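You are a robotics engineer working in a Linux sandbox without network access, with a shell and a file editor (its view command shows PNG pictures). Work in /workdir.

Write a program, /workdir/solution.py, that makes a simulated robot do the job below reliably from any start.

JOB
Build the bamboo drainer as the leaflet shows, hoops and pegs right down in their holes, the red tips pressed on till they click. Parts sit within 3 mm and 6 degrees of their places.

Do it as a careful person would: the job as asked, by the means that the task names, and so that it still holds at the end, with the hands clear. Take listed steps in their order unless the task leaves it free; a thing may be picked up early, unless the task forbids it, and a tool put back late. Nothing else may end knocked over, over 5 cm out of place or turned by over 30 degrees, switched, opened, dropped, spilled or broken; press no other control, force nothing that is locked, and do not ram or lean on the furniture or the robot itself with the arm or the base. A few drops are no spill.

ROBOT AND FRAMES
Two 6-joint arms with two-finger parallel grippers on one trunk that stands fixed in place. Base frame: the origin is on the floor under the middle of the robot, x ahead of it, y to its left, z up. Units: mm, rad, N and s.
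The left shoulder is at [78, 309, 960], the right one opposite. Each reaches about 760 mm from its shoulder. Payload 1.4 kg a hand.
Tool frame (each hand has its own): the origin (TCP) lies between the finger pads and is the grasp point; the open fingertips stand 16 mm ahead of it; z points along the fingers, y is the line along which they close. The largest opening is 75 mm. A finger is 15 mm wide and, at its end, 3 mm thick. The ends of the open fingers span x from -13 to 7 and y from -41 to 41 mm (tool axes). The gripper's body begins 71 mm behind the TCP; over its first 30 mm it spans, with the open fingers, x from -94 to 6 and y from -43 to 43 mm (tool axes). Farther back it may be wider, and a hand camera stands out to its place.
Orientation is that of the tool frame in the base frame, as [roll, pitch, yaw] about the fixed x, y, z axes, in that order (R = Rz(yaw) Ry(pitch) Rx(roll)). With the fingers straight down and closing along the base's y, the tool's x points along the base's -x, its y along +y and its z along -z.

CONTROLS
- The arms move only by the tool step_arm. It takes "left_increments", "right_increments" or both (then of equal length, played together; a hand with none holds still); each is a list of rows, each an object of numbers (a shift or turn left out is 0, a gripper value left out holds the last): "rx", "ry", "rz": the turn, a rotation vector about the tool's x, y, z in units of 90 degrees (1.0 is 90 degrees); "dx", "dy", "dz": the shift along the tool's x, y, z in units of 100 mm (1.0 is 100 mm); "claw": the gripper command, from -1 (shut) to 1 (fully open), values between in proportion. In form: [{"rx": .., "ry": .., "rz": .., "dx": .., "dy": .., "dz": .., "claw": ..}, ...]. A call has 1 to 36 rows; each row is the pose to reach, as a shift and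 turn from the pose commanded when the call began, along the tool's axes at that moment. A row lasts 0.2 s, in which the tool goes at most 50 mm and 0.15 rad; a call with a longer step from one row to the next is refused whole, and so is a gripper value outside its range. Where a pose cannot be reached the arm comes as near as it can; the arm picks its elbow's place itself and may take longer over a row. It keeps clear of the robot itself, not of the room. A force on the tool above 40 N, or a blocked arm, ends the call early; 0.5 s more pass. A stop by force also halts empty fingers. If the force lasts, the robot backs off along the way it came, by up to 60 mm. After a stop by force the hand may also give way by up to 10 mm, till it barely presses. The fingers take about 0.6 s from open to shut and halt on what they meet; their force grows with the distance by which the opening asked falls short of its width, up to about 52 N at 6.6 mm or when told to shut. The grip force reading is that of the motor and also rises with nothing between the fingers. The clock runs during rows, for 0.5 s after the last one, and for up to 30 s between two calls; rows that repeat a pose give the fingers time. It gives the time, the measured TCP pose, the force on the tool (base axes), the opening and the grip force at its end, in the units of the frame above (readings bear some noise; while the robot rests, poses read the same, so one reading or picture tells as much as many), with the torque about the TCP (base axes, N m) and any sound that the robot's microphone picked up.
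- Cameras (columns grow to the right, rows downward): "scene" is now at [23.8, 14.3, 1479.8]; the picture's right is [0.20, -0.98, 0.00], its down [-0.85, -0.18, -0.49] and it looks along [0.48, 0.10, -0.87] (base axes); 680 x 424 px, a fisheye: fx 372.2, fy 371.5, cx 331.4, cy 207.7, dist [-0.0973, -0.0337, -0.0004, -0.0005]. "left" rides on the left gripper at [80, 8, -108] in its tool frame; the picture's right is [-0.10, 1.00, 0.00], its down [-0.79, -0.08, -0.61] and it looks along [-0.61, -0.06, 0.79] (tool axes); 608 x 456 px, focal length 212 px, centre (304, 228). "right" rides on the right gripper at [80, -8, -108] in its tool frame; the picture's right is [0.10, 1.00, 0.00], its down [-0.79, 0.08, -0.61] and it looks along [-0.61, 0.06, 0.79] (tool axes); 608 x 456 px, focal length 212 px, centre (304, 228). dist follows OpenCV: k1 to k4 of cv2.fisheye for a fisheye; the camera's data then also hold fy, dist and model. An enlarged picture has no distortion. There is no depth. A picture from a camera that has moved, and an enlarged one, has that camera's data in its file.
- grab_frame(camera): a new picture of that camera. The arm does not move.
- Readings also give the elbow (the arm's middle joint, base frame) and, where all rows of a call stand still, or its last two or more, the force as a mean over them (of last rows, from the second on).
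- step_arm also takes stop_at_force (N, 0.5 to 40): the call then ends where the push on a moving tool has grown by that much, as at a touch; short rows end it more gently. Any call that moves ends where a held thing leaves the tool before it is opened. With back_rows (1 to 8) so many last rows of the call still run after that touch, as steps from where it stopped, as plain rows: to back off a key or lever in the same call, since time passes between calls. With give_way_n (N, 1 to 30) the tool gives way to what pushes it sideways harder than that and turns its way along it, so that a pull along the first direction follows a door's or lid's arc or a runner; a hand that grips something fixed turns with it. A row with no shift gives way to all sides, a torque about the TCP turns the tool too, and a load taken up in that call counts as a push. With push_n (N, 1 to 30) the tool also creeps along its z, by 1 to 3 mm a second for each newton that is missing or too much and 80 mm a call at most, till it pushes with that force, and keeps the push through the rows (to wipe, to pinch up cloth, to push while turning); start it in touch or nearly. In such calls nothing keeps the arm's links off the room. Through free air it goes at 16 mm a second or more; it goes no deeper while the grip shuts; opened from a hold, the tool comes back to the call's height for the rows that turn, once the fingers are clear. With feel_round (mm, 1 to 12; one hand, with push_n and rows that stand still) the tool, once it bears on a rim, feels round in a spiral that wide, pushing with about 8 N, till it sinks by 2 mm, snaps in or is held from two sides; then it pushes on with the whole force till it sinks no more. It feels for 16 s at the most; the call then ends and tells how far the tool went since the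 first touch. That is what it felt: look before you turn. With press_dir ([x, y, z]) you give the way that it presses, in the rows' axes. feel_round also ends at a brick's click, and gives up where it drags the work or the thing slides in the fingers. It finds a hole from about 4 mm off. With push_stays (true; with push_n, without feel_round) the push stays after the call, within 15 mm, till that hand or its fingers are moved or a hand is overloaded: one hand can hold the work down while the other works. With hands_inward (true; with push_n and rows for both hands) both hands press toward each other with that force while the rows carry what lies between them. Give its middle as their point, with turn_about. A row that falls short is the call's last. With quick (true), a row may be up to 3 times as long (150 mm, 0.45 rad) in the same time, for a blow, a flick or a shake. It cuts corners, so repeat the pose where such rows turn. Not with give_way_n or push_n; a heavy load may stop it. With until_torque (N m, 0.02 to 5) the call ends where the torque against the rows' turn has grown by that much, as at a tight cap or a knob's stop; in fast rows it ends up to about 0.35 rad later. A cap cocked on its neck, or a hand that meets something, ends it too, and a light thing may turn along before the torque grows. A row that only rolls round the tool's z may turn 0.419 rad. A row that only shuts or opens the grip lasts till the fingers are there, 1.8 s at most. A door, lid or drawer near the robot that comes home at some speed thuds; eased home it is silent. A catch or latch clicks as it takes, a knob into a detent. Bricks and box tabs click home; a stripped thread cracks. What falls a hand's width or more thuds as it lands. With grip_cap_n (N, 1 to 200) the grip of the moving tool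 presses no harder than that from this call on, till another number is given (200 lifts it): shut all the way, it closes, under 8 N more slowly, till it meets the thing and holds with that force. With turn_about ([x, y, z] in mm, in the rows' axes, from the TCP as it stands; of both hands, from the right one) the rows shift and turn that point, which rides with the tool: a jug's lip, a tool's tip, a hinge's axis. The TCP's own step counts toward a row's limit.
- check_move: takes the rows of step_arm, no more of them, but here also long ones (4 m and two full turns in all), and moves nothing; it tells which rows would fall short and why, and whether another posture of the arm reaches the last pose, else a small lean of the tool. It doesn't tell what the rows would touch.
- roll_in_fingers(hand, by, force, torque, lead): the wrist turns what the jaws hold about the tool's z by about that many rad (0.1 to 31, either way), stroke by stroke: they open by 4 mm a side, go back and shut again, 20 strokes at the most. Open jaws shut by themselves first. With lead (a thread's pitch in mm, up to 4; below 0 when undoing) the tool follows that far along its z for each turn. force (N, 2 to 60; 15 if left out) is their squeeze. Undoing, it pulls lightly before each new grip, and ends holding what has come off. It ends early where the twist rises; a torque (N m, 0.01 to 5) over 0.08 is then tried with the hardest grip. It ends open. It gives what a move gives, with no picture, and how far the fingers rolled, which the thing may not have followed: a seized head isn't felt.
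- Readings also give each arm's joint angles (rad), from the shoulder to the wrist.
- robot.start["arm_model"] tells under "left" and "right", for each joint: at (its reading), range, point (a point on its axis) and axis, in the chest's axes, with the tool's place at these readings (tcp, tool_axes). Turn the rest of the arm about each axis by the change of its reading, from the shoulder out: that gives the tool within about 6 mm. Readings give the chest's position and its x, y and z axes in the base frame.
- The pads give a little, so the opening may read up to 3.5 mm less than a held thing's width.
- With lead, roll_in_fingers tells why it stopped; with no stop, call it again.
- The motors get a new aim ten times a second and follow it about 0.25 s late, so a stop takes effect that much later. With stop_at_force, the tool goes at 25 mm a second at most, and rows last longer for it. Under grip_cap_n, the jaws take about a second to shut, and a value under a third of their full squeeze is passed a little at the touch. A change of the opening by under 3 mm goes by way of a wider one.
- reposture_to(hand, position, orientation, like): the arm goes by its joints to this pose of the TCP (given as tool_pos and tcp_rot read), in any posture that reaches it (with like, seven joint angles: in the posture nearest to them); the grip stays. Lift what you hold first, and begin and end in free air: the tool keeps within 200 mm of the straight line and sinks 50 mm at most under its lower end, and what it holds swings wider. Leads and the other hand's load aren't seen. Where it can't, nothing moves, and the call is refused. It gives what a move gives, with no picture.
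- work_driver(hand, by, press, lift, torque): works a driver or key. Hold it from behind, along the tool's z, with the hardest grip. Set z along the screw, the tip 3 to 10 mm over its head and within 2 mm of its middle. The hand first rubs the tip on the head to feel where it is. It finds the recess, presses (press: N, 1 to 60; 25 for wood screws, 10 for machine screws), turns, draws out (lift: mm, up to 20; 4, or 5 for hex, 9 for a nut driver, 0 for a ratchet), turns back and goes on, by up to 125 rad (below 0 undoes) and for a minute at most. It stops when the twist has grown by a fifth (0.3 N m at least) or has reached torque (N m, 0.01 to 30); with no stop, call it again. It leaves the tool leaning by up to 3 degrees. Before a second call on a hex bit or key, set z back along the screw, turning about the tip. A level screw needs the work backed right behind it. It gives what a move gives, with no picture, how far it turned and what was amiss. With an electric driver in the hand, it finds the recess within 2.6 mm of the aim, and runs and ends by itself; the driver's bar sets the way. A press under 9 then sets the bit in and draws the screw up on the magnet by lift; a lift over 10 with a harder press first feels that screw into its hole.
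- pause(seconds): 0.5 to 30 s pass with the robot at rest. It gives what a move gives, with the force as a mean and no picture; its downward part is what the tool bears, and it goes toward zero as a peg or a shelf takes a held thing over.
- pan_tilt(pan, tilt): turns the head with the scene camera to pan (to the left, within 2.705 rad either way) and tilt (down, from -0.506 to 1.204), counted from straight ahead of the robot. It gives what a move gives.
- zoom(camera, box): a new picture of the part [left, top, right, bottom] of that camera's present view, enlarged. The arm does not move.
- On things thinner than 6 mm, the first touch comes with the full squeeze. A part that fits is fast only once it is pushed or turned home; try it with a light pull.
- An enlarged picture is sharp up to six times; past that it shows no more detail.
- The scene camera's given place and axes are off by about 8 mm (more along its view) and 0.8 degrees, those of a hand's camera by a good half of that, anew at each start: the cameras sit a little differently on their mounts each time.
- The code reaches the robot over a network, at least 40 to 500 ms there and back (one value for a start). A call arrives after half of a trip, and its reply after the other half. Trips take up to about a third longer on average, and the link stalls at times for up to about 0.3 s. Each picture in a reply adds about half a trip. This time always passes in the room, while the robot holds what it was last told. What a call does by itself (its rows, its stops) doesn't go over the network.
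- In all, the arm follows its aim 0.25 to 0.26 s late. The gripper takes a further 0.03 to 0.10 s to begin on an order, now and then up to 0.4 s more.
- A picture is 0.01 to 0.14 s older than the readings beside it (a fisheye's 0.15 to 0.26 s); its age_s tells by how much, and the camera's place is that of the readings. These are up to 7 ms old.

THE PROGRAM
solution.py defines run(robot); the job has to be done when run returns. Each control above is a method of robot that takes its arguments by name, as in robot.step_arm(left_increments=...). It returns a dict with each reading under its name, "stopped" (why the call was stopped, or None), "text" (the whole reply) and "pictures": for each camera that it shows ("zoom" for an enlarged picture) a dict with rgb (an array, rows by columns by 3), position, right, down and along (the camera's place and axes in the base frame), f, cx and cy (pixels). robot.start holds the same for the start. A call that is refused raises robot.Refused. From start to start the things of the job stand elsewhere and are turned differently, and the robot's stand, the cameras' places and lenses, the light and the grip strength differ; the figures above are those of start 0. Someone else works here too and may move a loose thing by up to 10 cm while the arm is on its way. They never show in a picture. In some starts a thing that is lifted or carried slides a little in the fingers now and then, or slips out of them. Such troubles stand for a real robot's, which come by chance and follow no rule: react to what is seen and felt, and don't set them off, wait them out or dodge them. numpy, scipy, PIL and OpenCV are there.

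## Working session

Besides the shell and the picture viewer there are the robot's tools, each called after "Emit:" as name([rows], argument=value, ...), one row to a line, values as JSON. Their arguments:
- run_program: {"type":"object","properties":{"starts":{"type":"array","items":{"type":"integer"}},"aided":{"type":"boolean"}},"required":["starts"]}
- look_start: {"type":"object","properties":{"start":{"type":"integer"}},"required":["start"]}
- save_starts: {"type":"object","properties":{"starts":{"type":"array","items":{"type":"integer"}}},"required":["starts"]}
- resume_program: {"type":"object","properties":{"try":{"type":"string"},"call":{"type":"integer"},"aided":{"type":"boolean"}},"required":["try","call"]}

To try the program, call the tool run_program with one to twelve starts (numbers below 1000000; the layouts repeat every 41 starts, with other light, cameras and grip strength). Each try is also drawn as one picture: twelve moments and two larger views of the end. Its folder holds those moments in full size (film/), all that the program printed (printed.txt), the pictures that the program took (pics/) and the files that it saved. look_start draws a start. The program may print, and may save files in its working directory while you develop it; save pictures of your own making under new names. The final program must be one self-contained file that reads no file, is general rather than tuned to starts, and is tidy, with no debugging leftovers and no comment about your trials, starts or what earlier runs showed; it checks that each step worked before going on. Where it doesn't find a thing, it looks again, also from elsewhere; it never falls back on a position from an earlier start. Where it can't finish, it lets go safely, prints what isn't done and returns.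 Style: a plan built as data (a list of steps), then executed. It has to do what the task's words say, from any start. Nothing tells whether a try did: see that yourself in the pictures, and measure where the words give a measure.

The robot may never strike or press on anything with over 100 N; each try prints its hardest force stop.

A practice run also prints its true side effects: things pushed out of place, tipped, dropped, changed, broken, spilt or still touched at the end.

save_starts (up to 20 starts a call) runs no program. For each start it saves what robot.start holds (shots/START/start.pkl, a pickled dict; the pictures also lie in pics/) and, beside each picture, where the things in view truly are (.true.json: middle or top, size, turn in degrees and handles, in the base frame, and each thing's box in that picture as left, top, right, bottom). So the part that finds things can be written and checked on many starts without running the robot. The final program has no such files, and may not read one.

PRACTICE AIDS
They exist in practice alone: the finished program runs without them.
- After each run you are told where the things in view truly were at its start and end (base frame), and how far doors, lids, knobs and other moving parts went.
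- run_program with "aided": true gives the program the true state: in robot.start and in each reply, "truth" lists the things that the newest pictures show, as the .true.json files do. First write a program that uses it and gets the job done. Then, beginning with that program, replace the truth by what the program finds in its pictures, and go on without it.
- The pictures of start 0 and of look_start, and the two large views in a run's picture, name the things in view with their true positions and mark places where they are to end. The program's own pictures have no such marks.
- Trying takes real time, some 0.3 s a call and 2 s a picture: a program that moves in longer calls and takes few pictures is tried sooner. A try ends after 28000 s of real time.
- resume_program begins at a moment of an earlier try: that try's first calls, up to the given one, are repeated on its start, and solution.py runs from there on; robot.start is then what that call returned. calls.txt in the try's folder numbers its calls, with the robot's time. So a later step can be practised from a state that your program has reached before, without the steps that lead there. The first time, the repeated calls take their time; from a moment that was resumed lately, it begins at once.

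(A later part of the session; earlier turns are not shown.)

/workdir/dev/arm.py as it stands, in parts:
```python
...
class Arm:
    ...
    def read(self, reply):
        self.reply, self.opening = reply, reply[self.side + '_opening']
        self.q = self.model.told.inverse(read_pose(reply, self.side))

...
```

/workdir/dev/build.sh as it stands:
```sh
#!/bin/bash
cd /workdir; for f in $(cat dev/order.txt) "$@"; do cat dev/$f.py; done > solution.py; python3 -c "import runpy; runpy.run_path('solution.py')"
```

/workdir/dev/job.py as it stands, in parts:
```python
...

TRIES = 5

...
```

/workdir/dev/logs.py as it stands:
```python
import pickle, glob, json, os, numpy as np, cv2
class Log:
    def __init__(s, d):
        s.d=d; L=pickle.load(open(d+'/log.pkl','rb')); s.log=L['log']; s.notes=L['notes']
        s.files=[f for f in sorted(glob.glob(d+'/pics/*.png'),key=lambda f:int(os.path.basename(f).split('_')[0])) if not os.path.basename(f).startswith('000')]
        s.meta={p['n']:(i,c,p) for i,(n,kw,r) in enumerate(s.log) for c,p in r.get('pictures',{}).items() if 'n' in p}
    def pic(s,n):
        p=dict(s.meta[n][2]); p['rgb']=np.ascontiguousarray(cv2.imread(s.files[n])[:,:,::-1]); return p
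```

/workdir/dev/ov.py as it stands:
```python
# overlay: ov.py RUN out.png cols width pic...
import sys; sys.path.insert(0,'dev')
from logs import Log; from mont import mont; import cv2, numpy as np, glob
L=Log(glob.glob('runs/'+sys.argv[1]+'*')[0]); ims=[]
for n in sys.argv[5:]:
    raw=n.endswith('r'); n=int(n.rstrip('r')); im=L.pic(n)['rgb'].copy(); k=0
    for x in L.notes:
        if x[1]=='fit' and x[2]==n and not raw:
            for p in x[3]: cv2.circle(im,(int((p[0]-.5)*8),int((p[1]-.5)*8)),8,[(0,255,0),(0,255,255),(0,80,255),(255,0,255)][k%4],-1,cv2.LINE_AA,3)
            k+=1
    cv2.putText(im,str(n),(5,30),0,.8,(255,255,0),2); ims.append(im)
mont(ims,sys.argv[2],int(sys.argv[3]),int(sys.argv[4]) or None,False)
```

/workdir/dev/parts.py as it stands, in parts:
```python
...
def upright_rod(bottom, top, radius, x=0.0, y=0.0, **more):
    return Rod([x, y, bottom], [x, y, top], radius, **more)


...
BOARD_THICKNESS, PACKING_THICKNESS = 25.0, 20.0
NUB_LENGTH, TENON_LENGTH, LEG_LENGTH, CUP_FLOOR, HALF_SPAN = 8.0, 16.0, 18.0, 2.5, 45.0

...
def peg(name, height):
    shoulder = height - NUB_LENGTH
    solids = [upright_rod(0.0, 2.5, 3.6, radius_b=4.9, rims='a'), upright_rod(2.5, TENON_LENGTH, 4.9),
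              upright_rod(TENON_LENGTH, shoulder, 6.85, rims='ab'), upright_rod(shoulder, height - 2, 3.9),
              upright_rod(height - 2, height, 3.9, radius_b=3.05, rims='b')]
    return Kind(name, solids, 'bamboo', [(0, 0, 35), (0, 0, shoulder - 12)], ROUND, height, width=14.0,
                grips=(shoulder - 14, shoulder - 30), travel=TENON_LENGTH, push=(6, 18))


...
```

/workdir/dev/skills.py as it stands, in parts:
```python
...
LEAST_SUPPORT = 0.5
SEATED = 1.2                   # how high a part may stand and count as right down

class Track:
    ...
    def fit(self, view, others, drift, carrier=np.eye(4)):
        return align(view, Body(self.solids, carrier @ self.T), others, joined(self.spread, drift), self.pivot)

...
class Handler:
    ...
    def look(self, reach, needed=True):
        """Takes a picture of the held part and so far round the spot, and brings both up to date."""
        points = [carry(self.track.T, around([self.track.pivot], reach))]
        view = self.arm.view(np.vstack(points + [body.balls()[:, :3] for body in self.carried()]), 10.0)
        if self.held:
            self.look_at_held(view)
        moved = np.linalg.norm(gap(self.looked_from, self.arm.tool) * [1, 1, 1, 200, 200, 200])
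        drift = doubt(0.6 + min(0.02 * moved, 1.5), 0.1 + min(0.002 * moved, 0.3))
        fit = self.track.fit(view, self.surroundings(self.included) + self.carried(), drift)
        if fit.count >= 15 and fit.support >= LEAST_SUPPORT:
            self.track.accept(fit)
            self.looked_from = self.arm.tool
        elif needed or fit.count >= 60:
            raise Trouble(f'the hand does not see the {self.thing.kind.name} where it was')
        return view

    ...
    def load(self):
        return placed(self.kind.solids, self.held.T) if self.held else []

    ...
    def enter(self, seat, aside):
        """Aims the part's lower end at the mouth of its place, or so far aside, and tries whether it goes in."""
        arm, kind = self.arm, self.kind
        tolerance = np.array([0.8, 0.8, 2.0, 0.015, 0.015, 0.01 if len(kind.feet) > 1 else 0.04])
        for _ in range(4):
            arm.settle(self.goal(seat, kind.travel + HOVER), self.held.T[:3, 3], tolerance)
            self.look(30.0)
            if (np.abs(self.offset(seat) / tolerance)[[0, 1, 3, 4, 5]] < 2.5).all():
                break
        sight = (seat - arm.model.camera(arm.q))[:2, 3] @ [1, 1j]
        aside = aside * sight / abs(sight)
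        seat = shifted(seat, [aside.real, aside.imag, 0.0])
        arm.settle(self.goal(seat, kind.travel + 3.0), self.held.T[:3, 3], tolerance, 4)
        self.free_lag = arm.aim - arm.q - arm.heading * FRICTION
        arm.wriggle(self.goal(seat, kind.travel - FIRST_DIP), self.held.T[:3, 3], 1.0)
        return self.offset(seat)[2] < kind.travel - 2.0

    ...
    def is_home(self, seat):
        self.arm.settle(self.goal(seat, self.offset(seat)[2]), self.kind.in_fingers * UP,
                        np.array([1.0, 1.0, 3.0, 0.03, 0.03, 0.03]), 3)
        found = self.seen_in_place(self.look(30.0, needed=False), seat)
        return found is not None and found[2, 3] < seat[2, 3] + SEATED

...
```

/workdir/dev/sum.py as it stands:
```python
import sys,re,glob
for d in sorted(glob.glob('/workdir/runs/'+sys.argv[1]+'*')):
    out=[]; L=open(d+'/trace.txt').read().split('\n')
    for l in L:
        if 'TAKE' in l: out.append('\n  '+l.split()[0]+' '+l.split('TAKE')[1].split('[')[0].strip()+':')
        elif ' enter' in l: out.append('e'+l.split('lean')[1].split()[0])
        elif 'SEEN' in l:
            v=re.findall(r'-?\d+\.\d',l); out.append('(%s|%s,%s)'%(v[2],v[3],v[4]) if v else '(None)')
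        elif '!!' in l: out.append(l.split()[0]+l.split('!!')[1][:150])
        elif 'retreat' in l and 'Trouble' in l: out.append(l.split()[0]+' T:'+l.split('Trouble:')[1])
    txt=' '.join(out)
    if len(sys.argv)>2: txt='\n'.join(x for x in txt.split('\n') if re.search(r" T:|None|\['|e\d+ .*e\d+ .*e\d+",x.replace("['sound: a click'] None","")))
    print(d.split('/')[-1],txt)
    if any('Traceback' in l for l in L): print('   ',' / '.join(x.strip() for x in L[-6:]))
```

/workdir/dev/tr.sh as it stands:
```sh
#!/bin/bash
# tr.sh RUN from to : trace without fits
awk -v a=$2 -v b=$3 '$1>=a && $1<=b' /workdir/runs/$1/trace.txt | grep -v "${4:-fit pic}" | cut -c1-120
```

```bash
cd /workdir; python3 dev/ov.py 018_start8 /tmp/a.png 2 600 160 161 161r 151
```

```text
(no output)
```

View /tmp/a.png

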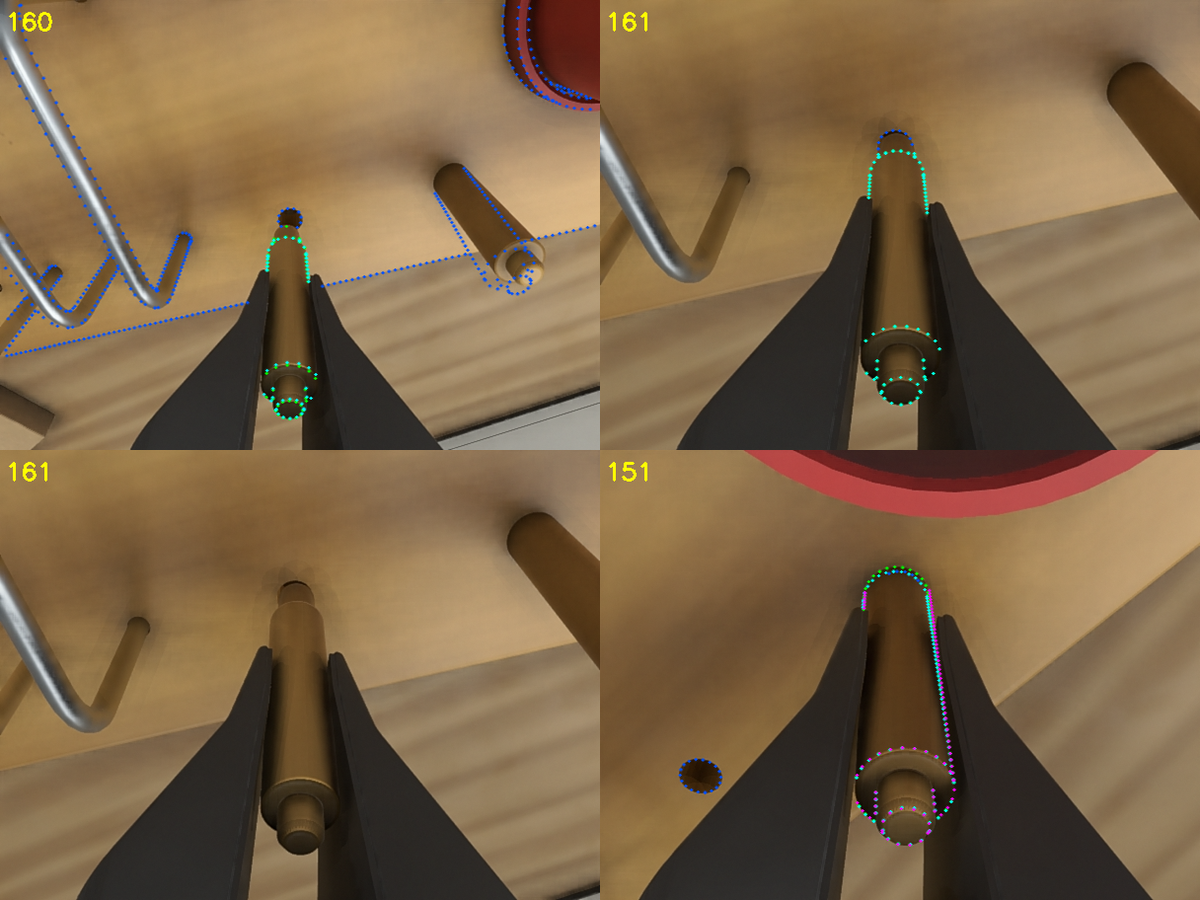

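```bash
cd /workdir/dev; python3 - <<'E'
import re
def sub(f,a,b):
    s=open(f).read(); assert s.count(a)==1,(f,a,s.count(a)); open(f,'w').write(s.replace(a,b))
sub('parts.py',"8.0, 16.0, 18.0, 2.5, 45.0","8.0, 16.0, 18.0, 4.0, 45.0")
sub('parts.py',"upright_rod(2.5, TENON_LENGTH, 4.9),","upright_rod(2.5, TENON_LENGTH, 4.9, rims='a'),")
sub('skills.py',"if fit.count >= 15 and fit.support >= LEAST_SUPPORT:","if fit.support >= LEAST_SUPPORT:")
sub('skills.py',"""            self.look(30.0)
            if (np.abs""","""            self.look(30.0, needed=False)
            if (np.abs""")
sub('skills.py',"SEATED = 1.2 ","SEATED = 1.5 ")
sub('job.py',"TRIES = 5","TRIES = 3")
E
cd ..; dev/build.sh rec dbg
```

```text
(no output)
```

Emit:
run_program(starts=[8,5])

```text
start 8: the program ran to its end; ended at 1241 s after 743 calls; force stops 0; side effects: none; picture: runs/019_start8/film.png
truly, at the start (base frame, mm): drainer base middle [358.0, -18.0, 758.0], turned 76.0 degrees; tall plate hoop middle [332.0, 317.0, 801.0], turned -95.0 degrees; tall plate hoop middle [325.0, 229.0, 801.0], turned -95.0 degrees; low plate hoop middle [335.0, 361.0, 783.0], turned -95.0 degrees; low plate hoop middle [328.0, 273.0, 783.0], turned -95.0 degrees; cutlery cup middle [468.0, 329.0, 805.0], turned -95.0 degrees; cup divider middle [461.0, 239.0, 815.0], turned -95.0 degrees; long cup peg middle [426.0, -282.0, 810.0], turned -75.0 degrees; long cup peg middle [444.0, -350.0, 810.0], turned -75.0 degrees; short cup peg middle [363.0, -299.0, 790.0], turned -75.0 degrees; short cup peg middle [381.0, -367.0, 790.0], turned -75.0 degrees; peg tip middle [309.0, -282.0, 770.0], turned 41.0 degrees; peg tip middle [309.0, -395.0, 770.0], turned 72.0 degrees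; peg tip middle [250.0, -303.0, 770.0], turned -154.0 degrees; peg tip middle [268.0, -397.0, 770.0], turned 105.0 degrees; hoop packing middle [390.0, 290.0, 750.0], turned -95.0 degrees
truly, at the end (base frame, mm): drainer base middle [358.0, -18.0, 758.0], turned 76.0 degrees; tall plate hoop middle [333.0, -121.0, 805.0], turned -104.0 degrees; tall plate hoop middle [324.0, -152.0, 805.0], turned -104.0 degrees; low plate hoop middle [349.0, -58.0, 787.0], turned -104.0 degrees; low plate hoop middle [340.0, -90.0, 787.0], turned -104.0 degrees; cutlery cup middle [386.0, 103.0, 810.0], turned -128.0 degrees; cup divider middle [386.0, 103.0, 824.0], turned -105.0 degrees; long cup peg middle [326.0, 64.0, 814.0], turned 135.0 degrees; long cup peg middle [309.0, 0.0, 814.0], turned 155.0 degrees; short cup peg middle [422.0, 40.0, 794.0], turned 135.0 degrees; short cup peg middle [406.0, -25.0, 794.0], turned -164.0 degrees; peg tip middle [422.0, 40.0, 843.0], turned 38.0 degrees; peg tip middle [326.0, 64.0, 883.0], turned -21.0 degrees; peg tip middle [309.0, 0.0, 883.0], turned 153.0 degrees; peg tip middle [406.0, -25.0, 843.0], turned 72.0 degrees; peg packing middle [354.0, -338.0, 750.0], turned -75.0 degrees

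start 5: the program ran to its end; ended at 1025 s after 700 calls; force stops 0; side effects: drainer tip1 is still touched; picture: runs/019_start5/film.png
truly, at the start (base frame, mm): drainer base middle [422.0, 27.0, 758.0], turned -23.0 degrees; tall plate hoop middle [358.0, 356.0, 801.0], turned -75.0 degrees; tall plate hoop middle [380.0, 271.0, 801.0], turned -75.0 degrees; low plate hoop middle [347.0, 399.0, 783.0], turned -75.0 degrees; low plate hoop middle [369.0, 314.0, 783.0], turned -75.0 degrees; cutlery cup middle [438.0, 421.0, 805.0], turned 111.0 degrees; cup divider middle [505.0, 326.0, 815.0], turned -75.0 degrees; long cup peg middle [484.0, -258.0, 810.0], turned -85.0 degrees; long cup peg middle [489.0, -328.0, 810.0], turned -85.0 degrees; short cup peg middle [419.0, -263.0, 790.0], turned -85.0 degrees; short cup peg middle [425.0, -333.0, 790.0], turned -85.0 degrees; peg tip middle [339.0, -239.0, 770.0], turned 110.0 degrees; peg tip middle [360.0, -338.0, 770.0], turned 95.0 degrees; peg tip middle [289.0, -266.0, 770.0], turned 94.0 degrees; peg tip middle [308.0, -342.0, 770.0], turned 95.0 degrees; hoop packing middle [421.0, 350.0, 750.0], turned -75.0 degrees
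truly, at the end (base frame, mm): drainer base middle [422.0, 27.0, 758.0], turned -23.0 degrees; tall plate hoop middle [324.0, 69.0, 805.0], turned 157.0 degrees; tall plate hoop middle [295.0, 82.0, 805.0], turned 157.0 degrees; low plate hoop middle [383.0, 44.0, 787.0], turned 157.0 degrees; low plate hoop middle [353.0, 58.0, 787.0], turned 157.0 degrees; cutlery cup middle [537.0, -20.0, 810.0], turned 108.0 degrees; cup divider middle [536.0, -21.0, 824.0], turned -114.0 degrees; long cup peg middle [447.0, 73.0, 814.0], turned -43.0 degrees; long cup peg middle [509.0, 46.0, 814.0], turned -57.0 degrees; short cup peg middle [469.0, -45.0, 794.0], turned 106.0 degrees; short cup peg middle [408.0, -19.0, 794.0], turned -24.0 degrees; peg tip middle [338.0, -239.0, 770.0], turned 110.0 degrees; peg tip middle [246.0, -494.0, 1161.0], turned 121.0 degrees; peg tip middle [288.0, -266.0, 770.0], turned 94.0 degrees; peg tip middle [307.0, -342.0, 770.0], turned 94.0 degrees
Step 8: the right arm was stopped: stopped in row 1 (right hand): the arm was blocked (hand on something outside); the commanded pose is now the measured one.
Step 8: the right arm was stopped: stopped in row 3 (right hand): the arm was blocked; the commanded pose is now the measured one.
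Step 8: the right arm was stopped: stopped in row 3 (right hand): the arm was blocked; the commanded pose is now the measured one.
<run_path>.Trouble: gave up
```

```bash
cd /workdir; python3 dev/sum.py 019; grep -n "TAKE red" runs/019_start8/trace.txt
```

```text
019_start5 
  69 tall hoop: e6 (0.2|0.4,0.4) (0.7|0.2,-0.1) 
  108 tall hoop: e7 e7 e7 (0.0|0.8,0.6) (-0.3|1.1,1.3) 
  172 low hoop: e11 (0.9|-0.1,0.9) (0.6|-0.4,0.2) 
  217 low hoop: e11 (-0.4|-0.0,-0.1) (-0.2|-0.8,-2.3) 
  257 cup: e34 (0.4|0.2,-0.1) (0.2|0.0,0.1) 
  294 divider: e40 (2.5|0.2,-0.5) (0.7|0.3,-0.5) (0.3|0.4,-0.1) 
  351 long peg: e32 (-1.1|0.2,-0.9) (-1.2|-0.5,0.3) 
  388 long peg: e26 (-0.9|0.5,-0.6) (0.6|-0.0,0.2) 
  428 short peg: e6 e6 (0.5|-0.9,-0.2) (0.2|-0.4,0.0) 
  479 short peg: e1 e1 e1 e1 e1 (-3.2|-0.2,-0.2) (-2.3|-0.1,-0.5) 
  564 red tip: e32 (None) 624 ['stops so far: 1', 'stopped in row 1 (right hand): the arm was blocked (hand on something outside); the commanded pose is now the measured one'] sto 625 ['stops so far: 1'] None 626 ['stops so far: 1'] None 629 ['stops so far: 1'] None e31 631 ['stops so far: 1'] None 632 ['stops so far: 1'] None 633 ['stops so far: 1'] None 634 ['stops so far: 1'] None 636 ['stops so far: 1'] None 637 ['stops so far: 1'] None 639 ['stops so far: 1'] None 640 ['stops so far: 1'] None 641 ['stops so far: 1'] None 642 ['stops so far: 1'] None 643 ['stops so far: 1'] None 644 ['stops so far: 1'] None 645 ['stops so far: 1'] None 646 ['stops so far: 1'] None 647 ['stops so far: 1'] None 648 ['stops so far: 1'] None 649 ['stops so far: 1'] None 650 ['stops so far: 1'] None 651 ['stops so far: 1'] None (2.6|-1.3,-2.0) 653 ['stops so far: 1'] None 654 ['stops so far: 1'] None 655 ['stops so far: 1'] None 656 ['stops so far: 1'] None 657 ['stops so far: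 1'] None 658 ['stops so far: 1'] None 659 ['stops so far: 1'] None 660 ['stops so far: 1'] None 661 ['stops so far: 1'] None 662 ['stops so far: 1'] None 663 ['stops so far: 2', 'stopped in row 3 (right hand): the arm was blocked; the commanded pose is now the measured one'] stopped in row 3 (right hand):  664 ['stops so far: 2'] None 665 ['stops so far: 2'] None 668 ['stops so far: 2'] None e30 670 ['stops so far: 2'] None 671 ['stops so far: 2'] None 672 ['stops so far: 2'] None 673 ['stops so far: 2'] None 675 ['stops so far: 2'] None 676 ['stops so far: 2'] None 677 ['stops so far: 2'] None 678 ['stops so far: 2'] None 679 ['stops so far: 2'] None 680 ['stops so far: 2'] None 681 ['stops so far: 2'] None 682 ['stops so far: 2'] None 683 ['stops so far: 2'] None 684 ['stops so far: 2'] None 685 ['stops so far: 2'] None 686 ['stops so far: 2'] None (5.0|-1.1,-2.2) 688 ['stops so far: 2'] None 689 ['stops so far: 2'] None 690 ['stops so far: 2'] None 691 ['stops so far: 2'] None 692 ['stops so far: 2'] None 693 ['stops so far: 2'] None 694 ['stops so far: 2'] None 695 ['stops so far: 2'] None 696 ['stops so far: 2'] None 697 ['stops so far: 2'] None 698 ['stops so far: 2'] None 699 ['stops so far: 3', 'stopped in row 3 (right hand): the arm was blocked; the commanded pose is now the measured one'] stopped in row 3 (right hand):  700 ['stops so far: 3'] None 701 ['stops so far: 3'] None
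    ~~~~~~~~~^^^^^^^^^^^^^^^^^^^ / File "solution.py", line 1508, in carry_out / raise Trouble('gave up') / <run_path>.Trouble: gave up /  / 
019_start8 
  77 tall hoop: e18 e19 e18 (-0.3|0.2,-0.0) (-1.0|0.1,0.0) 
  143 tall hoop: e14 e15 (-0.5|0.1,0.3) (-1.2|0.1,0.4) 
  193 low hoop: e16 (-1.0|0.8,0.3) (-0.8|0.2,-0.2) 
  235 low hoop: e13 e12 (0.0|-0.1,0.1) (-0.9|-1.9,0.9) 
  286 cup: e0 e1 (0.5|0.2,-0.4) (0.2|0.3,-0.1) 
  333 divider: e15 e16 (-0.1|-0.7,-0.8) (0.2|-0.0,-0.4) 
  405 long peg: e5 (1.5|-0.6,-0.6) (0.2|0.3,0.0) 
  443 long peg: e0 e1 (0.3|-0.6,-0.7) (0.1|-0.0,0.1) 
  488 short peg: e5 (-0.8|-0.2,-0.2) (-2.0|0.8,0.4) 
  535 short peg: e1 (0.5|-0.2,-0.1) (0.9|-0.2,-0.6) 
  576 red tip: e11 611 ['heard: snap'] None (-2.4|0.6,-0.3) (-0.2|0.9,0.1) 
  623 red tip: e6 652 ['heard: snap'] None (-3.8|-0.5,-0.2) (-0.2|-0.5,0.3) 
  666 red tip: e7 695 ['heard: snap'] None (-4.0|0.4,-0.5) (1.0|0.6,-0.5) 
  706 red tip: e6 734 ['heard: snap'] None (-3.2|0.4,-0.5) (-0.9|-0.1,-0.3)
525:576 TAKE red tip [308 -284 760] lean 10
572:623 TAKE red tip [308 -396 760] lean 5
615:666 TAKE red tip [267 -398 760] lean 5
661:706 TAKE red tip [249 -305 760] lean 5
```

View /workdir/runs/019_start8/film.png

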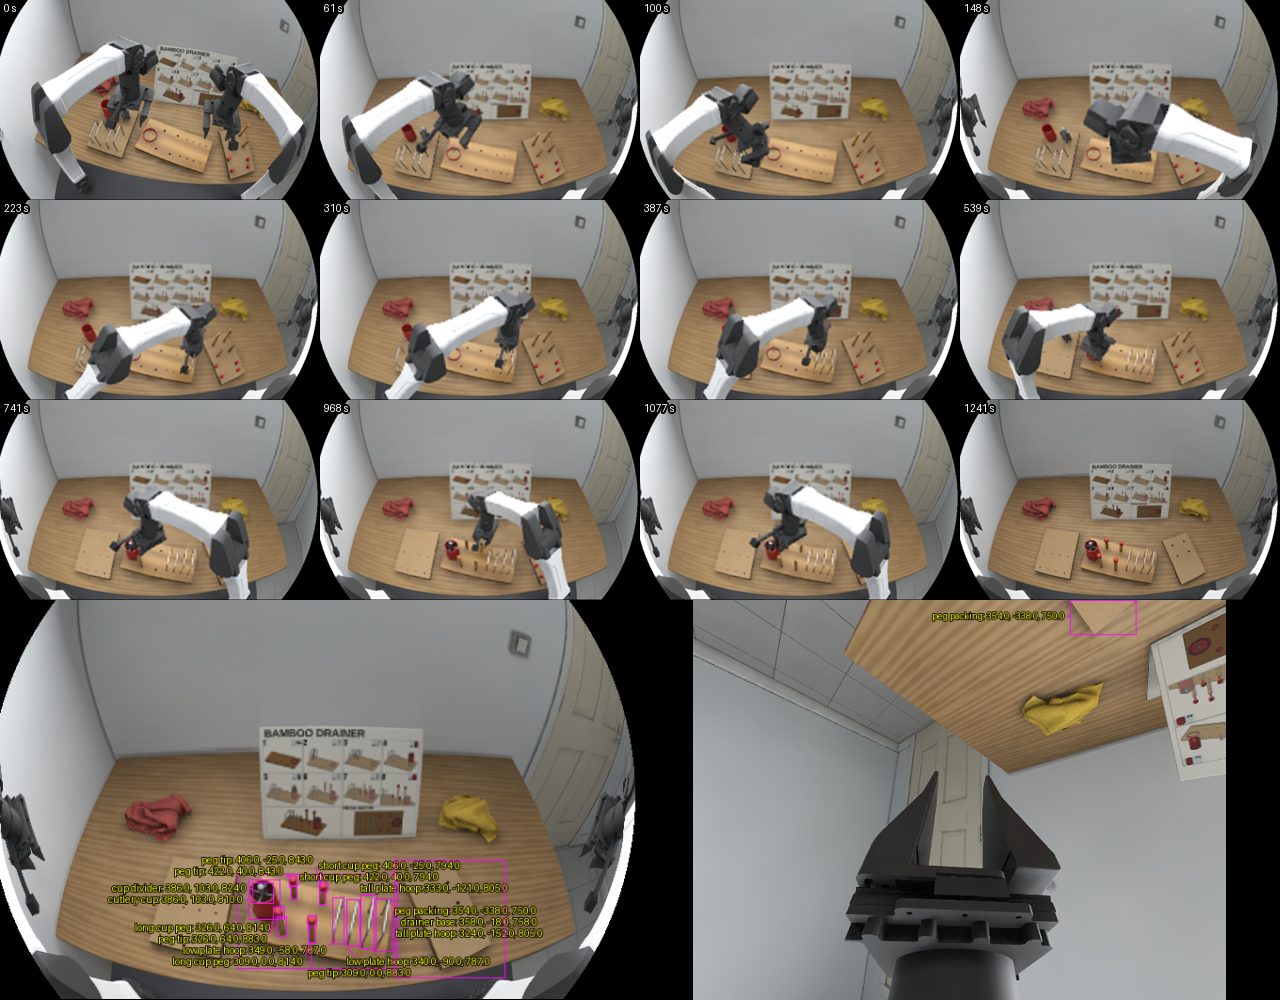

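```bash
cd /workdir; dev/tr.sh 019_start8 576 622 XXX | cut -c1-100; echo; dev/tr.sh 019_start5 564 626 XXX| cut -c1-100
```

```text
576 TAKE red tip [308 -284 760] lean 10
578    fit pic 162 solids 2 sup 0.88 n 59 moved [-1.5 1.5 2.0][-0.1 0.1 0.0]
580    fit pic 163 solids 2 sup 0.88 n 53 moved [-0.3 -0.5 -0.3][0.1 0.1 0.0]
582    fit pic 164 solids 2 sup 0.85 n 72 moved [-0.5 0.3 -0.3][0.2 0.3 0.0]
582   settle True [-0.7 0.1 -1.1][-0.2 -0.0 0.0]
588   settle False [0.6 0.0 -0.1][-0.4 0.0 0.5]
589   opening 16.3 grip 50.2
591 FIT (71.65, -47.85, 69.0)
593    fit pic 165 solids 2 sup 0.91 n 52 moved [-0.3 0.7 -0.8][-0.6 -0.8 -0.0]
593    fit pic 165 solids 2 sup 0.91 n 52 moved [-0.3 0.7 -0.9][-0.6 -0.8 0.0]
593    fit pic 165 solids 91 sup 0.69 n 489 moved [-1.4 3.3 -1.6][-0.1 -0.1 0.7]
595    fit pic 166 solids 2 sup 0.91 n 56 moved [0.0 -0.0 -0.0][0.0 -0.0 -0.0]
595    fit pic 166 solids 2 sup 0.93 n 57 moved [0.1 -0.1 -0.2][0.0 -0.0 0.0]
595    fit pic 166 solids 91 sup 0.67 n 345 moved [0.5 0.1 0.5][0.1 -0.2 -0.0]
597    fit pic 167 solids 2 sup 0.93 n 47 moved [-0.0 -0.0 -0.0][0.0 0.0 0.0]
597    fit pic 167 solids 2 sup 0.93 n 47 moved [0.0 -0.0 -0.1][0.0 0.1 -0.0]
597    fit pic 167 solids 91 sup 0.65 n 335 moved [-0.3 -0.5 0.4][-0.1 0.1 -0.1]
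597  enter lean 11 [-1.2 0.9 16.8][-0.0 0.4 0.2]
600   settle True [0.1 -0.0 0.8][-0.5 -0.2 0.1]
601    fit pic 168 solids 2 sup 0.86 n 75 moved [-0.0 0.0 0.1][0.1 0.0 -0.0]
601    fit pic 168 solids 2 sup 0.86 n 75 moved [-0.0 0.1 0.3][0.1 0.0 0.0]
601    fit pic 168 solids 5 sup 0.81 n 87 moved [-0.3 0.3 1.3][-0.3 0.1 0.0]
601   look [0.9 -0.6 14.3][-0.1 -0.3 0.1]
603   settle True [-0.6 -0.5 -0.3][-0.2 -0.0 -0.1]
604   wriggle [1.5 0.2 4.4][0.4 -0.5 -0.0] F [-1 -1 0]
605   bear 0.0 [0.4 1.3 3.6][0.4 -0.5 0.2] F [4 2 3]
606   bear 3.0 [0.9 -0.6 2.1][0.0 -0.3 -0.0] F [-4 -3 3]
607   bear 3.0 [1.0 -0.4 2.1][0.0 -0.3 -0.0] F [0 -1 5]
608   bear 6.0 [0.5 -0.4 0.6][-0.3 -0.3 0.2] F [0 -0 6]
609   bear 6.0 [0.3 -0.2 -0.7][-0.2 0.0 0.1] F [-4 -3 7]
610   bear 6.0 [0.1 0.1 -0.6][-0.1 -0.1 0.1] F [-2 -2 7]
611   !! ['heard: snap'] None
611   bear 9.0 [-1.7 -1.4 -5.7][-0.4 0.2 0.1] F [-4 -4 7]
612   bear 9.0 [-0.2 -0.8 -6.0][-0.2 0.0 0.1] F [1 -0 12]
613   bear 0.0 [0.0 0.6 -3.0][0.3 0.1 -0.0] F [-0 -0 1]
613   settle True [0.0 0.5 -0.0][0.3 0.1 -0.0]
614    fit pic 169 solids 2 sup 0.88 n 70 moved [-0.0 0.0 0.1][-0.0 -0.0 -0.0]
614    fit pic 169 solids 2 sup 0.89 n 70 moved [-0.0 0.1 0.2][-0.0 -0.1 0.0]
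614    fit pic 169 solids 5 sup 0.80 n 53 moved [0.1 0.8 0.3][-0.4 0.1 0.0]
614   look [0.4 -0.8 -3.4][0.8 -0.2 0.1]
614    fit pic 169 solids 2 sup 0.87 n 70 moved [0.2 -0.6 -2.4][0.6 -0.3 0.0]
614  SEEN red tip [0.2 -0.5 -2.4][0.6 -0.3 -0.0]
615   opening 35.4 grip 0.1
617    fit pic 170 solids 5 sup 0.75 n 35 moved [1.4 -2.7 0.2][-0.2 -0.3 0.0]
617    fit pic 170 solids 2 sup 0.86 n 96 moved [-0.3 -0.5 -0.2][0.9 0.1 0.0]
617  SEEN red tip [-0.4 -0.4 -0.2][0.9 0.1 -0.0]
617  retreat NoneType: None

564 TAKE red tip [364 -337 767] lean 35
566    fit pic 152 solids 2 sup 0.76 n 78 moved [1.6 -0.9 1.1][0.0 0.2 -0.0]
568    fit pic 153 solids 2 sup 0.91 n 70 moved [-0.4 0.9 -0.9][0.2 0.2 0.0]
570    fit pic 154 solids 2 sup 0.88 n 82 moved [-0.2 -0.8 -1.3][-0.0 0.1 -0.0]
570   settle True [-1.2 -1.0 1.5][-0.4 0.0 -0.1]
571   settle True [0.5 1.2 0.9][0.2 -0.1 -0.2]
572   opening 16.7 grip 52.9
574 FIT (71.65, 52.15, 109.0)
576    fit pic 155 solids 2 sup 0.70 n 32 moved [0.5 0.1 -1.3][0.5 -0.4 -0.0]
576    fit pic 155 solids 2 sup 0.92 n 31 moved [6.7 5.5 -3.5][1.9 -2.0 -0.1]
576    fit pic 155 solids 91 sup 0.84 n 374 moved [-1.1 1.6 -1.0][0.3 -0.1 0.5]
578    fit pic 156 solids 2 sup 0.82 n 47 moved [-0.3 -0.2 0.1][0.3 0.3 -0.3]
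578    fit pic 156 solids 2 sup 0.83 n 47 moved [-0.3 -0.2 0.1][0.5 0.6 -0.3]
578    fit pic 156 solids 91 sup 0.82 n 350 moved [0.3 -0.0 1.1][-0.0 0.0 -0.1]
578  enter lean 32 [-2.5 0.9 22.7][-0.0 0.7 -0.0]
580   settle True [-0.6 -0.3 -1.3][-0.2 0.3 -0.3]
581    fit pic 157 solids 2 sup 0.65 n 93 moved [-0.2 -0.2 0.2][-0.2 -0.1 0.1]
581    fit pic 157 solids 2 sup 0.65 n 93 moved [-0.5 -0.4 0.3][0.1 0.3 -0.1]
581    fit pic 157 solids 5 sup 0.85 n 75 moved [-1.5 -2.6 1.5][0.1 -0.1 0.0]
581   look [0.4 1.9 12.4][-0.5 0.3 -0.2]
583   settle True [0.3 -0.4 0.7][-0.2 0.2 -0.2]
584   wriggle [0.3 1.1 5.5][0.1 -0.4 0.1] F [3 2 -0]
585   bear 0.0 [0.9 0.5 4.9][0.1 -0.3 0.0] F [3 2 1]
586   bear 3.0 [-8.0 -6.8 -7.2][-1.3 1.7 -0.0] F [1 2 0]
587   bear 3.0 [-6.3 -4.8 -15.0][-0.8 1.2 0.1] F [0 1 1]
588   bear 3.0 [-3.2 -2.8 -22.1][-0.4 0.6 0.1] F [3 2 1]
589   bear 3.0 [-1.7 -1.1 -27.8][-0.3 0.5 0.2] F [-0 -1 2]
590   bear 3.0 [-2.4 -1.3 -35.6][-0.2 0.5 0.2] F [1 0 1]
591   bear 3.0 [-1.0 -1.0 -42.5][0.0 0.0 0.1] F [1 0 2]
592   bear 3.0 [-1.1 0.8 -48.3][0.0 0.0 0.2] F [-0 -1 2]
593   bear 3.0 [-0.8 -0.3 -55.2][-0.0 0.1 0.1] F [0 -0 2]
594   bear 3.0 [-0.5 -0.0 -61.7][-0.0 0.1 0.1] F [-2 -1 1]
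595   bear 3.0 [-0.3 -1.0 -68.9][-0.2 0.3 0.1] F [-3 -2 1]
596   bear 3.0 [-1.1 -1.0 -75.6][-0.2 0.4 0.1] F [-0 0 2]
597   bear 3.0 [-1.1 -1.5 -82.7][-0.0 0.3 -0.1] F [2 2 1]
598   bear 3.0 [-1.7 -1.6 -90.7][-0.3 0.5 -0.0] F [-0 0 1]
599   bear 3.0 [-1.9 -2.0 -99.9][-0.3 0.5 -0.0] F [3 2 1]
600   bear 3.0 [-2.9 -2.3 -109.1][-0.1 0.2 -0.0] F [-0 -0 2]
601   bear 3.0 [-2.5 -2.6 -113.3][-0.2 0.4 -0.1] F [-7 -5 6]
602   bear 3.0 [-3.0 -2.0 -113.5][-0.1 0.3 0.0] F [-6 -4 6]
603   bear 6.0 [-4.0 -0.8 -114.0][-0.3 0.4 0.1] F [-2 -2 9]
604   bear 9.0 [-3.5 -2.9 -115.4][-0.5 0.6 0.0] F [-8 -6 12]
605   bear 9.0 [-4.0 -2.0 -116.1][-0.6 0.8 0.0] F [-9 -8 14]
606   bear 0.0 [-2.9 -1.6 -112.1][-0.4 0.5 0.1] F [1 1 2]
609   settle False [-2.6 -1.8 0.1][-0.4 0.2 -0.0]
610    fit pic 158 solids 2 sup 0.90 n 18 moved [-0.1 -0.0 -0.1][-0.0 -0.0 0.0]
610    fit pic 158 solids 2 sup 0.91 n 20 moved [-1.4 -1.2 0.1][-2.5 2.3 0.2]
610    fit pic 158 solids 5 sup 0.62 n 51 moved [3.0 -3.2 -0.1][0.9 1.0 -0.0]
610   look [-5.6 1.3 -112.0][-1.3 -0.8 -0.0]
610    fit pic 158 solids 2 sup 0.29 n 28 moved [-0.1 0.1 -4.2][-0.0 1.8 0.1]
610  SEEN red tip None
611   bear 0.0 [-4.1 -0.4 -112.5][-1.0 -0.3 0.0] F [-7 -4 2]
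612   bear 3.0 [-4.4 -0.9 -113.1][-0.7 0.1 0.3] F [-3 -2 6]
613   bear 6.0 [-4.6 -1.2 -114.1][-0.6 0.6 0.3] F [-5 -2 8]
614   bear 6.0 [-4.5 -1.3 -114.4][-0.6 0.6 0.3] F [-7 -3 9]
615   bear 9.0 [-4.5 -1.8 -115.7][-0.5 0.8 0.4] F [-6 -2 12]
616   bear 9.0 [-4.1 -1.9 -115.8][-0.6 0.7 0.3] F [-6 -2 14]
617   bear 12.0 [-4.2 -2.4 -116.6][-0.7 0.8 0.3] F [-6 -4 16]
618   bear 15.0 [-4.8 -3.0 -118.2][-0.6 0.8 0.3] F [-11 -6 21]
619   bear 15.0 [-4.3 -3.0 -118.3][-0.6 0.8 0.2] F [-8 -4 21]
620   bear 18.0 [-4.7 -3.4 -119.7][-0.7 0.9 0.3] F [-10 -6 25]
621   bear 18.0 [-4.5 -3.1 -119.9][-0.6 0.8 0.2] F [-8 -3 25]
622   bear 21.0 [-6.0 -4.6 -124.3][-1.1 1.4 0.3] F [-9 -5 28]
623   bear 21.0 [-5.8 -4.9 -126.9][-1.3 1.5 0.1] F [-11 -7 29]
624   !! ['stops so far: 1', 'stopped in row 1 (right hand): the arm was blocked (hand on something 
624  retreat e arm was blocked (hand on something outside); the commanded pose is now the measured o
625   !! ['stops so far: 1'] None
625   go [-5.7 -2.8 18.6][-1.4 2.0 0.5] F [-3 -2 -2]
626   !! ['stops so far: 1'] None
```

```bash
cd /workdir; python3 dev/ov.py 019_start5 /tmp/a.png 2 600 154 155 157 157r; python3 dev/ov.py 019_start8 /tmp/b.png 2 600 168 169 170 170r
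```

```text
(no output)
```

View /tmp/a.png

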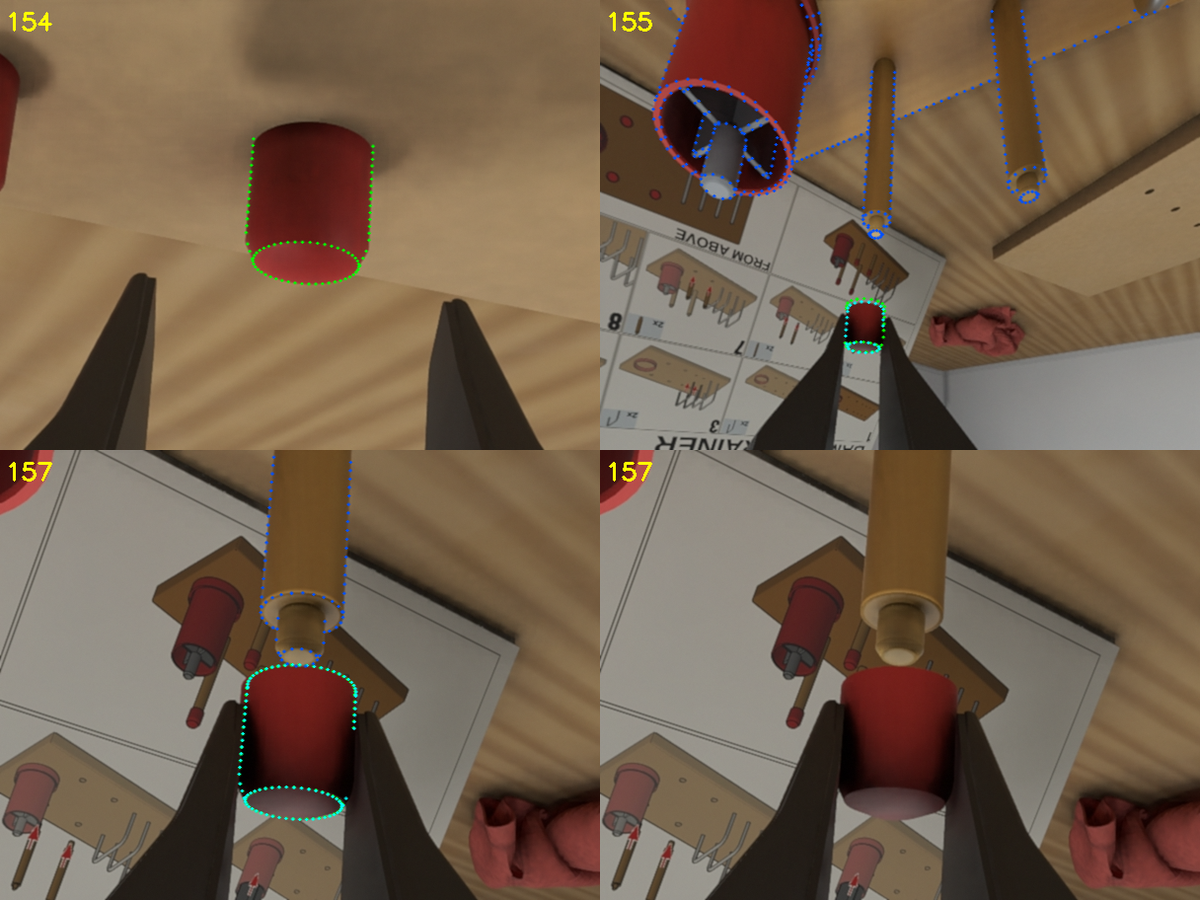

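View /tmp/b.png

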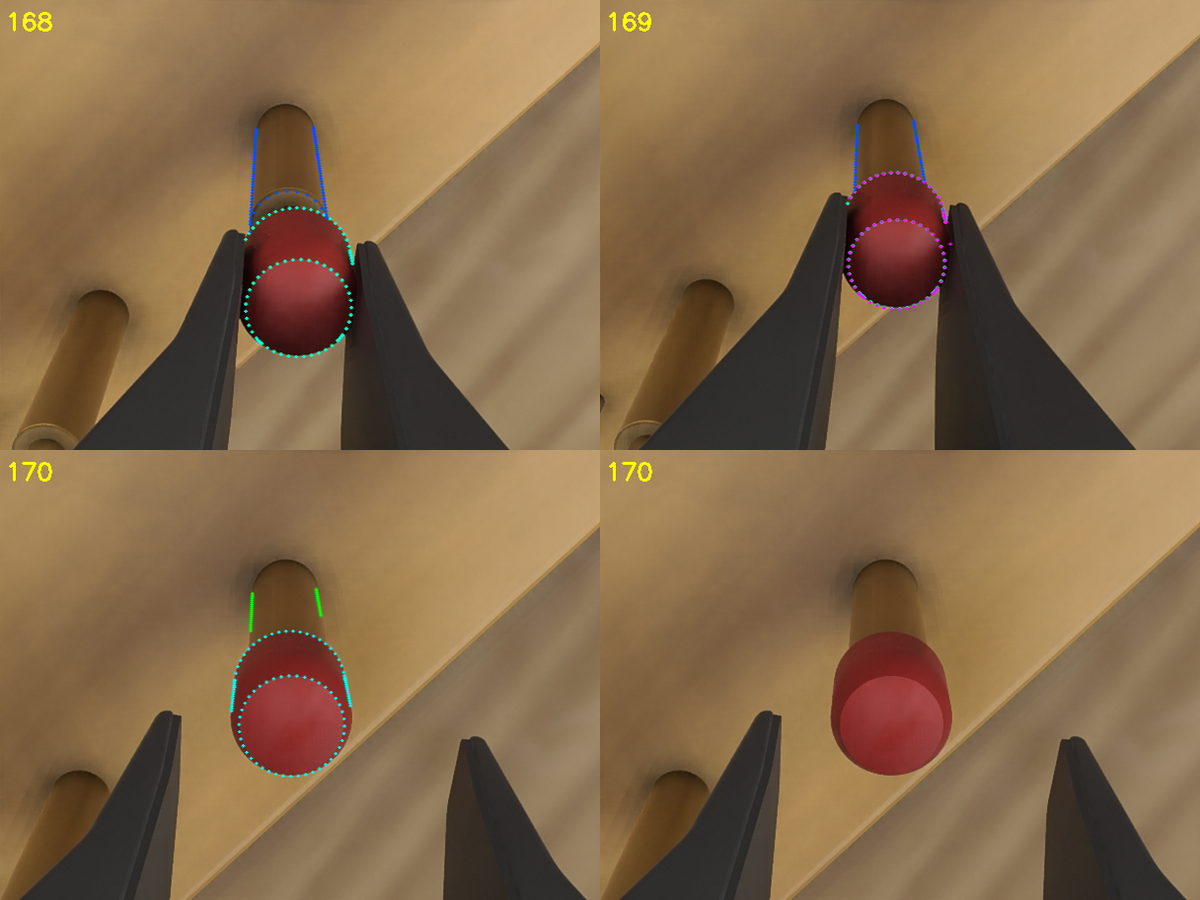

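```bash
cd /workdir; python3 - <<'E'
import json,glob,pickle
f=sorted(glob.glob('shots/8/pics/*scene*.true.json'))[0]
d=json.load(open(f))
for t in (d if isinstance(d,list) else d.get('things',d)):
    print({k:v for k,v in t.items() if k not in('box',)}) if any(x in str(t) for x in('tip','peg','cup')) else None
L=pickle.load(open('runs/019_start8/log.pkl','rb'))['log']
for i in (610,611):
    print([k for k in L[i][2] if not k.startswith(('left','right'))], L[i][2].get('heard'))
E
grep TAKE runs/019_start5/trace.txt; grep TAKE runs/019_start8/trace.txt; cat dev/logs.py; grep -n "fit pic" runs/016_start5/trace.txt | awk '$7==11 || $6==11' | awk '{print}' | grep -E "\[.*([3-9]\.[0-9])" | head
```

```text
{'name': 'cutlery cup', 'centre': [468.0, 329.0, 805.0], 'size': [58.0, 58.0, 90.0], 'yaw': -95.0, 'tilt': 0, 'foot_top_z': [760.0, 850.0]}
{'name': 'cup divider', 'centre': [461.0, 239.0, 815.0], 'size': [50.0, 50.0, 110.0], 'yaw': -95.0, 'tilt': 0, 'foot_top_z': [760.0, 870.0]}
{'name': 'long cup peg', 'centre': [426.0, -282.0, 810.0], 'size': [14.0, 14.0, 133.0], 'yaw': -75.0, 'tilt': 0, 'foot_top_z': [744.0, 877.0]}
{'name': 'long cup peg', 'centre': [444.0, -350.0, 810.0], 'size': [14.0, 14.0, 133.0], 'yaw': -75.0, 'tilt': 0, 'foot_top_z': [744.0, 877.0]}
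{'name': 'short cup peg', 'centre': [363.0, -299.0, 790.0], 'size': [14.0, 14.0, 93.0], 'yaw': -75.0, 'tilt': 0, 'foot_top_z': [744.0, 837.0]}
{'name': 'short cup peg', 'centre': [381.0, -367.0, 790.0], 'size': [14.0, 14.0, 93.0], 'yaw': -75.0, 'tilt': 0, 'foot_top_z': [744.0, 837.0]}
{'name': 'peg tip', 'centre': [309.0, -282.0, 770.0], 'size': [18.0, 18.0, 20.0], 'yaw': 41.0, 'tilt': 0, 'foot_top_z': [760.0, 779.0]}
{'name': 'peg tip', 'centre': [309.0, -395.0, 770.0], 'size': [18.0, 18.0, 20.0], 'yaw': 72.0, 'tilt': 0, 'foot_top_z': [760.0, 779.0]}
{'name': 'peg tip', 'centre': [250.0, -303.0, 770.0], 'size': [18.0, 18.0, 20.0], 'yaw': -154.0, 'tilt': 0, 'foot_top_z': [760.0, 779.0]}
{'name': 'peg tip', 'centre': [268.0, -397.0, 770.0], 'size': [18.0, 18.0, 20.0], 'yaw': 105.0, 'tilt': 0, 'foot_top_z': [760.0, 779.0]}
['stopped', 'text', 'time', 'chest position', 'chest axes', 'head pan, tilt', 'heard', 'pictures'] snap
['stopped', 'text', 'time', 'chest position', 'chest axes', 'head pan, tilt', 'pictures'] None
 69 TAKE tall hoop [357 356 751] lean 7
108 TAKE tall hoop [380 271 751] lean 7
172 TAKE low hoop [345 398 751] lean 11
217 TAKE low hoop [368 313 751] lean 11
257 TAKE cup [437 421 767] lean 35
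294 TAKE divider [505 327 767] lean 40
351 TAKE long peg [495 -326 750] lean 30
388 TAKE long peg [489 -257 750] lean 25
428 TAKE short peg [424 -262 750] lean 5
479 TAKE short peg [430 -332 750] lean 0
564 TAKE red tip [364 -337 767] lean 35
 77 TAKE tall hoop [322 226 742] lean 18
143 TAKE tall hoop [330 314 742] lean 14
193 TAKE low hoop [326 270 742] lean 16
235 TAKE low hoop [333 358 742] lean 11
286 TAKE cup [466 326 759] lean 0
333 TAKE divider [459 237 759] lean 15
405 TAKE long peg [424 -284 744] lean 5
443 TAKE long peg [442 -352 744] lean 0
488 TAKE short peg [361 -301 744] lean 5
535 TAKE short peg [379 -369 744] lean 0
576 TAKE red tip [308 -284 760] lean 10
623 TAKE red tip [308 -396 760] lean 5
666 TAKE red tip [267 -398 760] lean 5
706 TAKE red tip [249 -305 760] lean 5
import pickle, glob, json, os, numpy as np, cv2
class Log:
    def __init__(s, d):
        s.d=d; L=pickle.load(open(d+'/log.pkl','rb')); s.log=L['log']; s.notes=L['notes']
        s.files=[f for f in sorted(glob.glob(d+'/pics/*.png'),key=lambda f:int(os.path.basename(f).split('_')[0])) if not os.path.basename(f).startswith('000')]
        s.meta={p['n']:(i,c,p) for i,(n,kw,r) in enumerate(s.log) for c,p in r.get('pictures',{}).items() if 'n' in p}
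    def pic(s,n):
        p=dict(s.meta[n][2]); p['rgb']=np.ascontiguousarray(cv2.imread(s.files[n])[:,:,::-1]); return p
```

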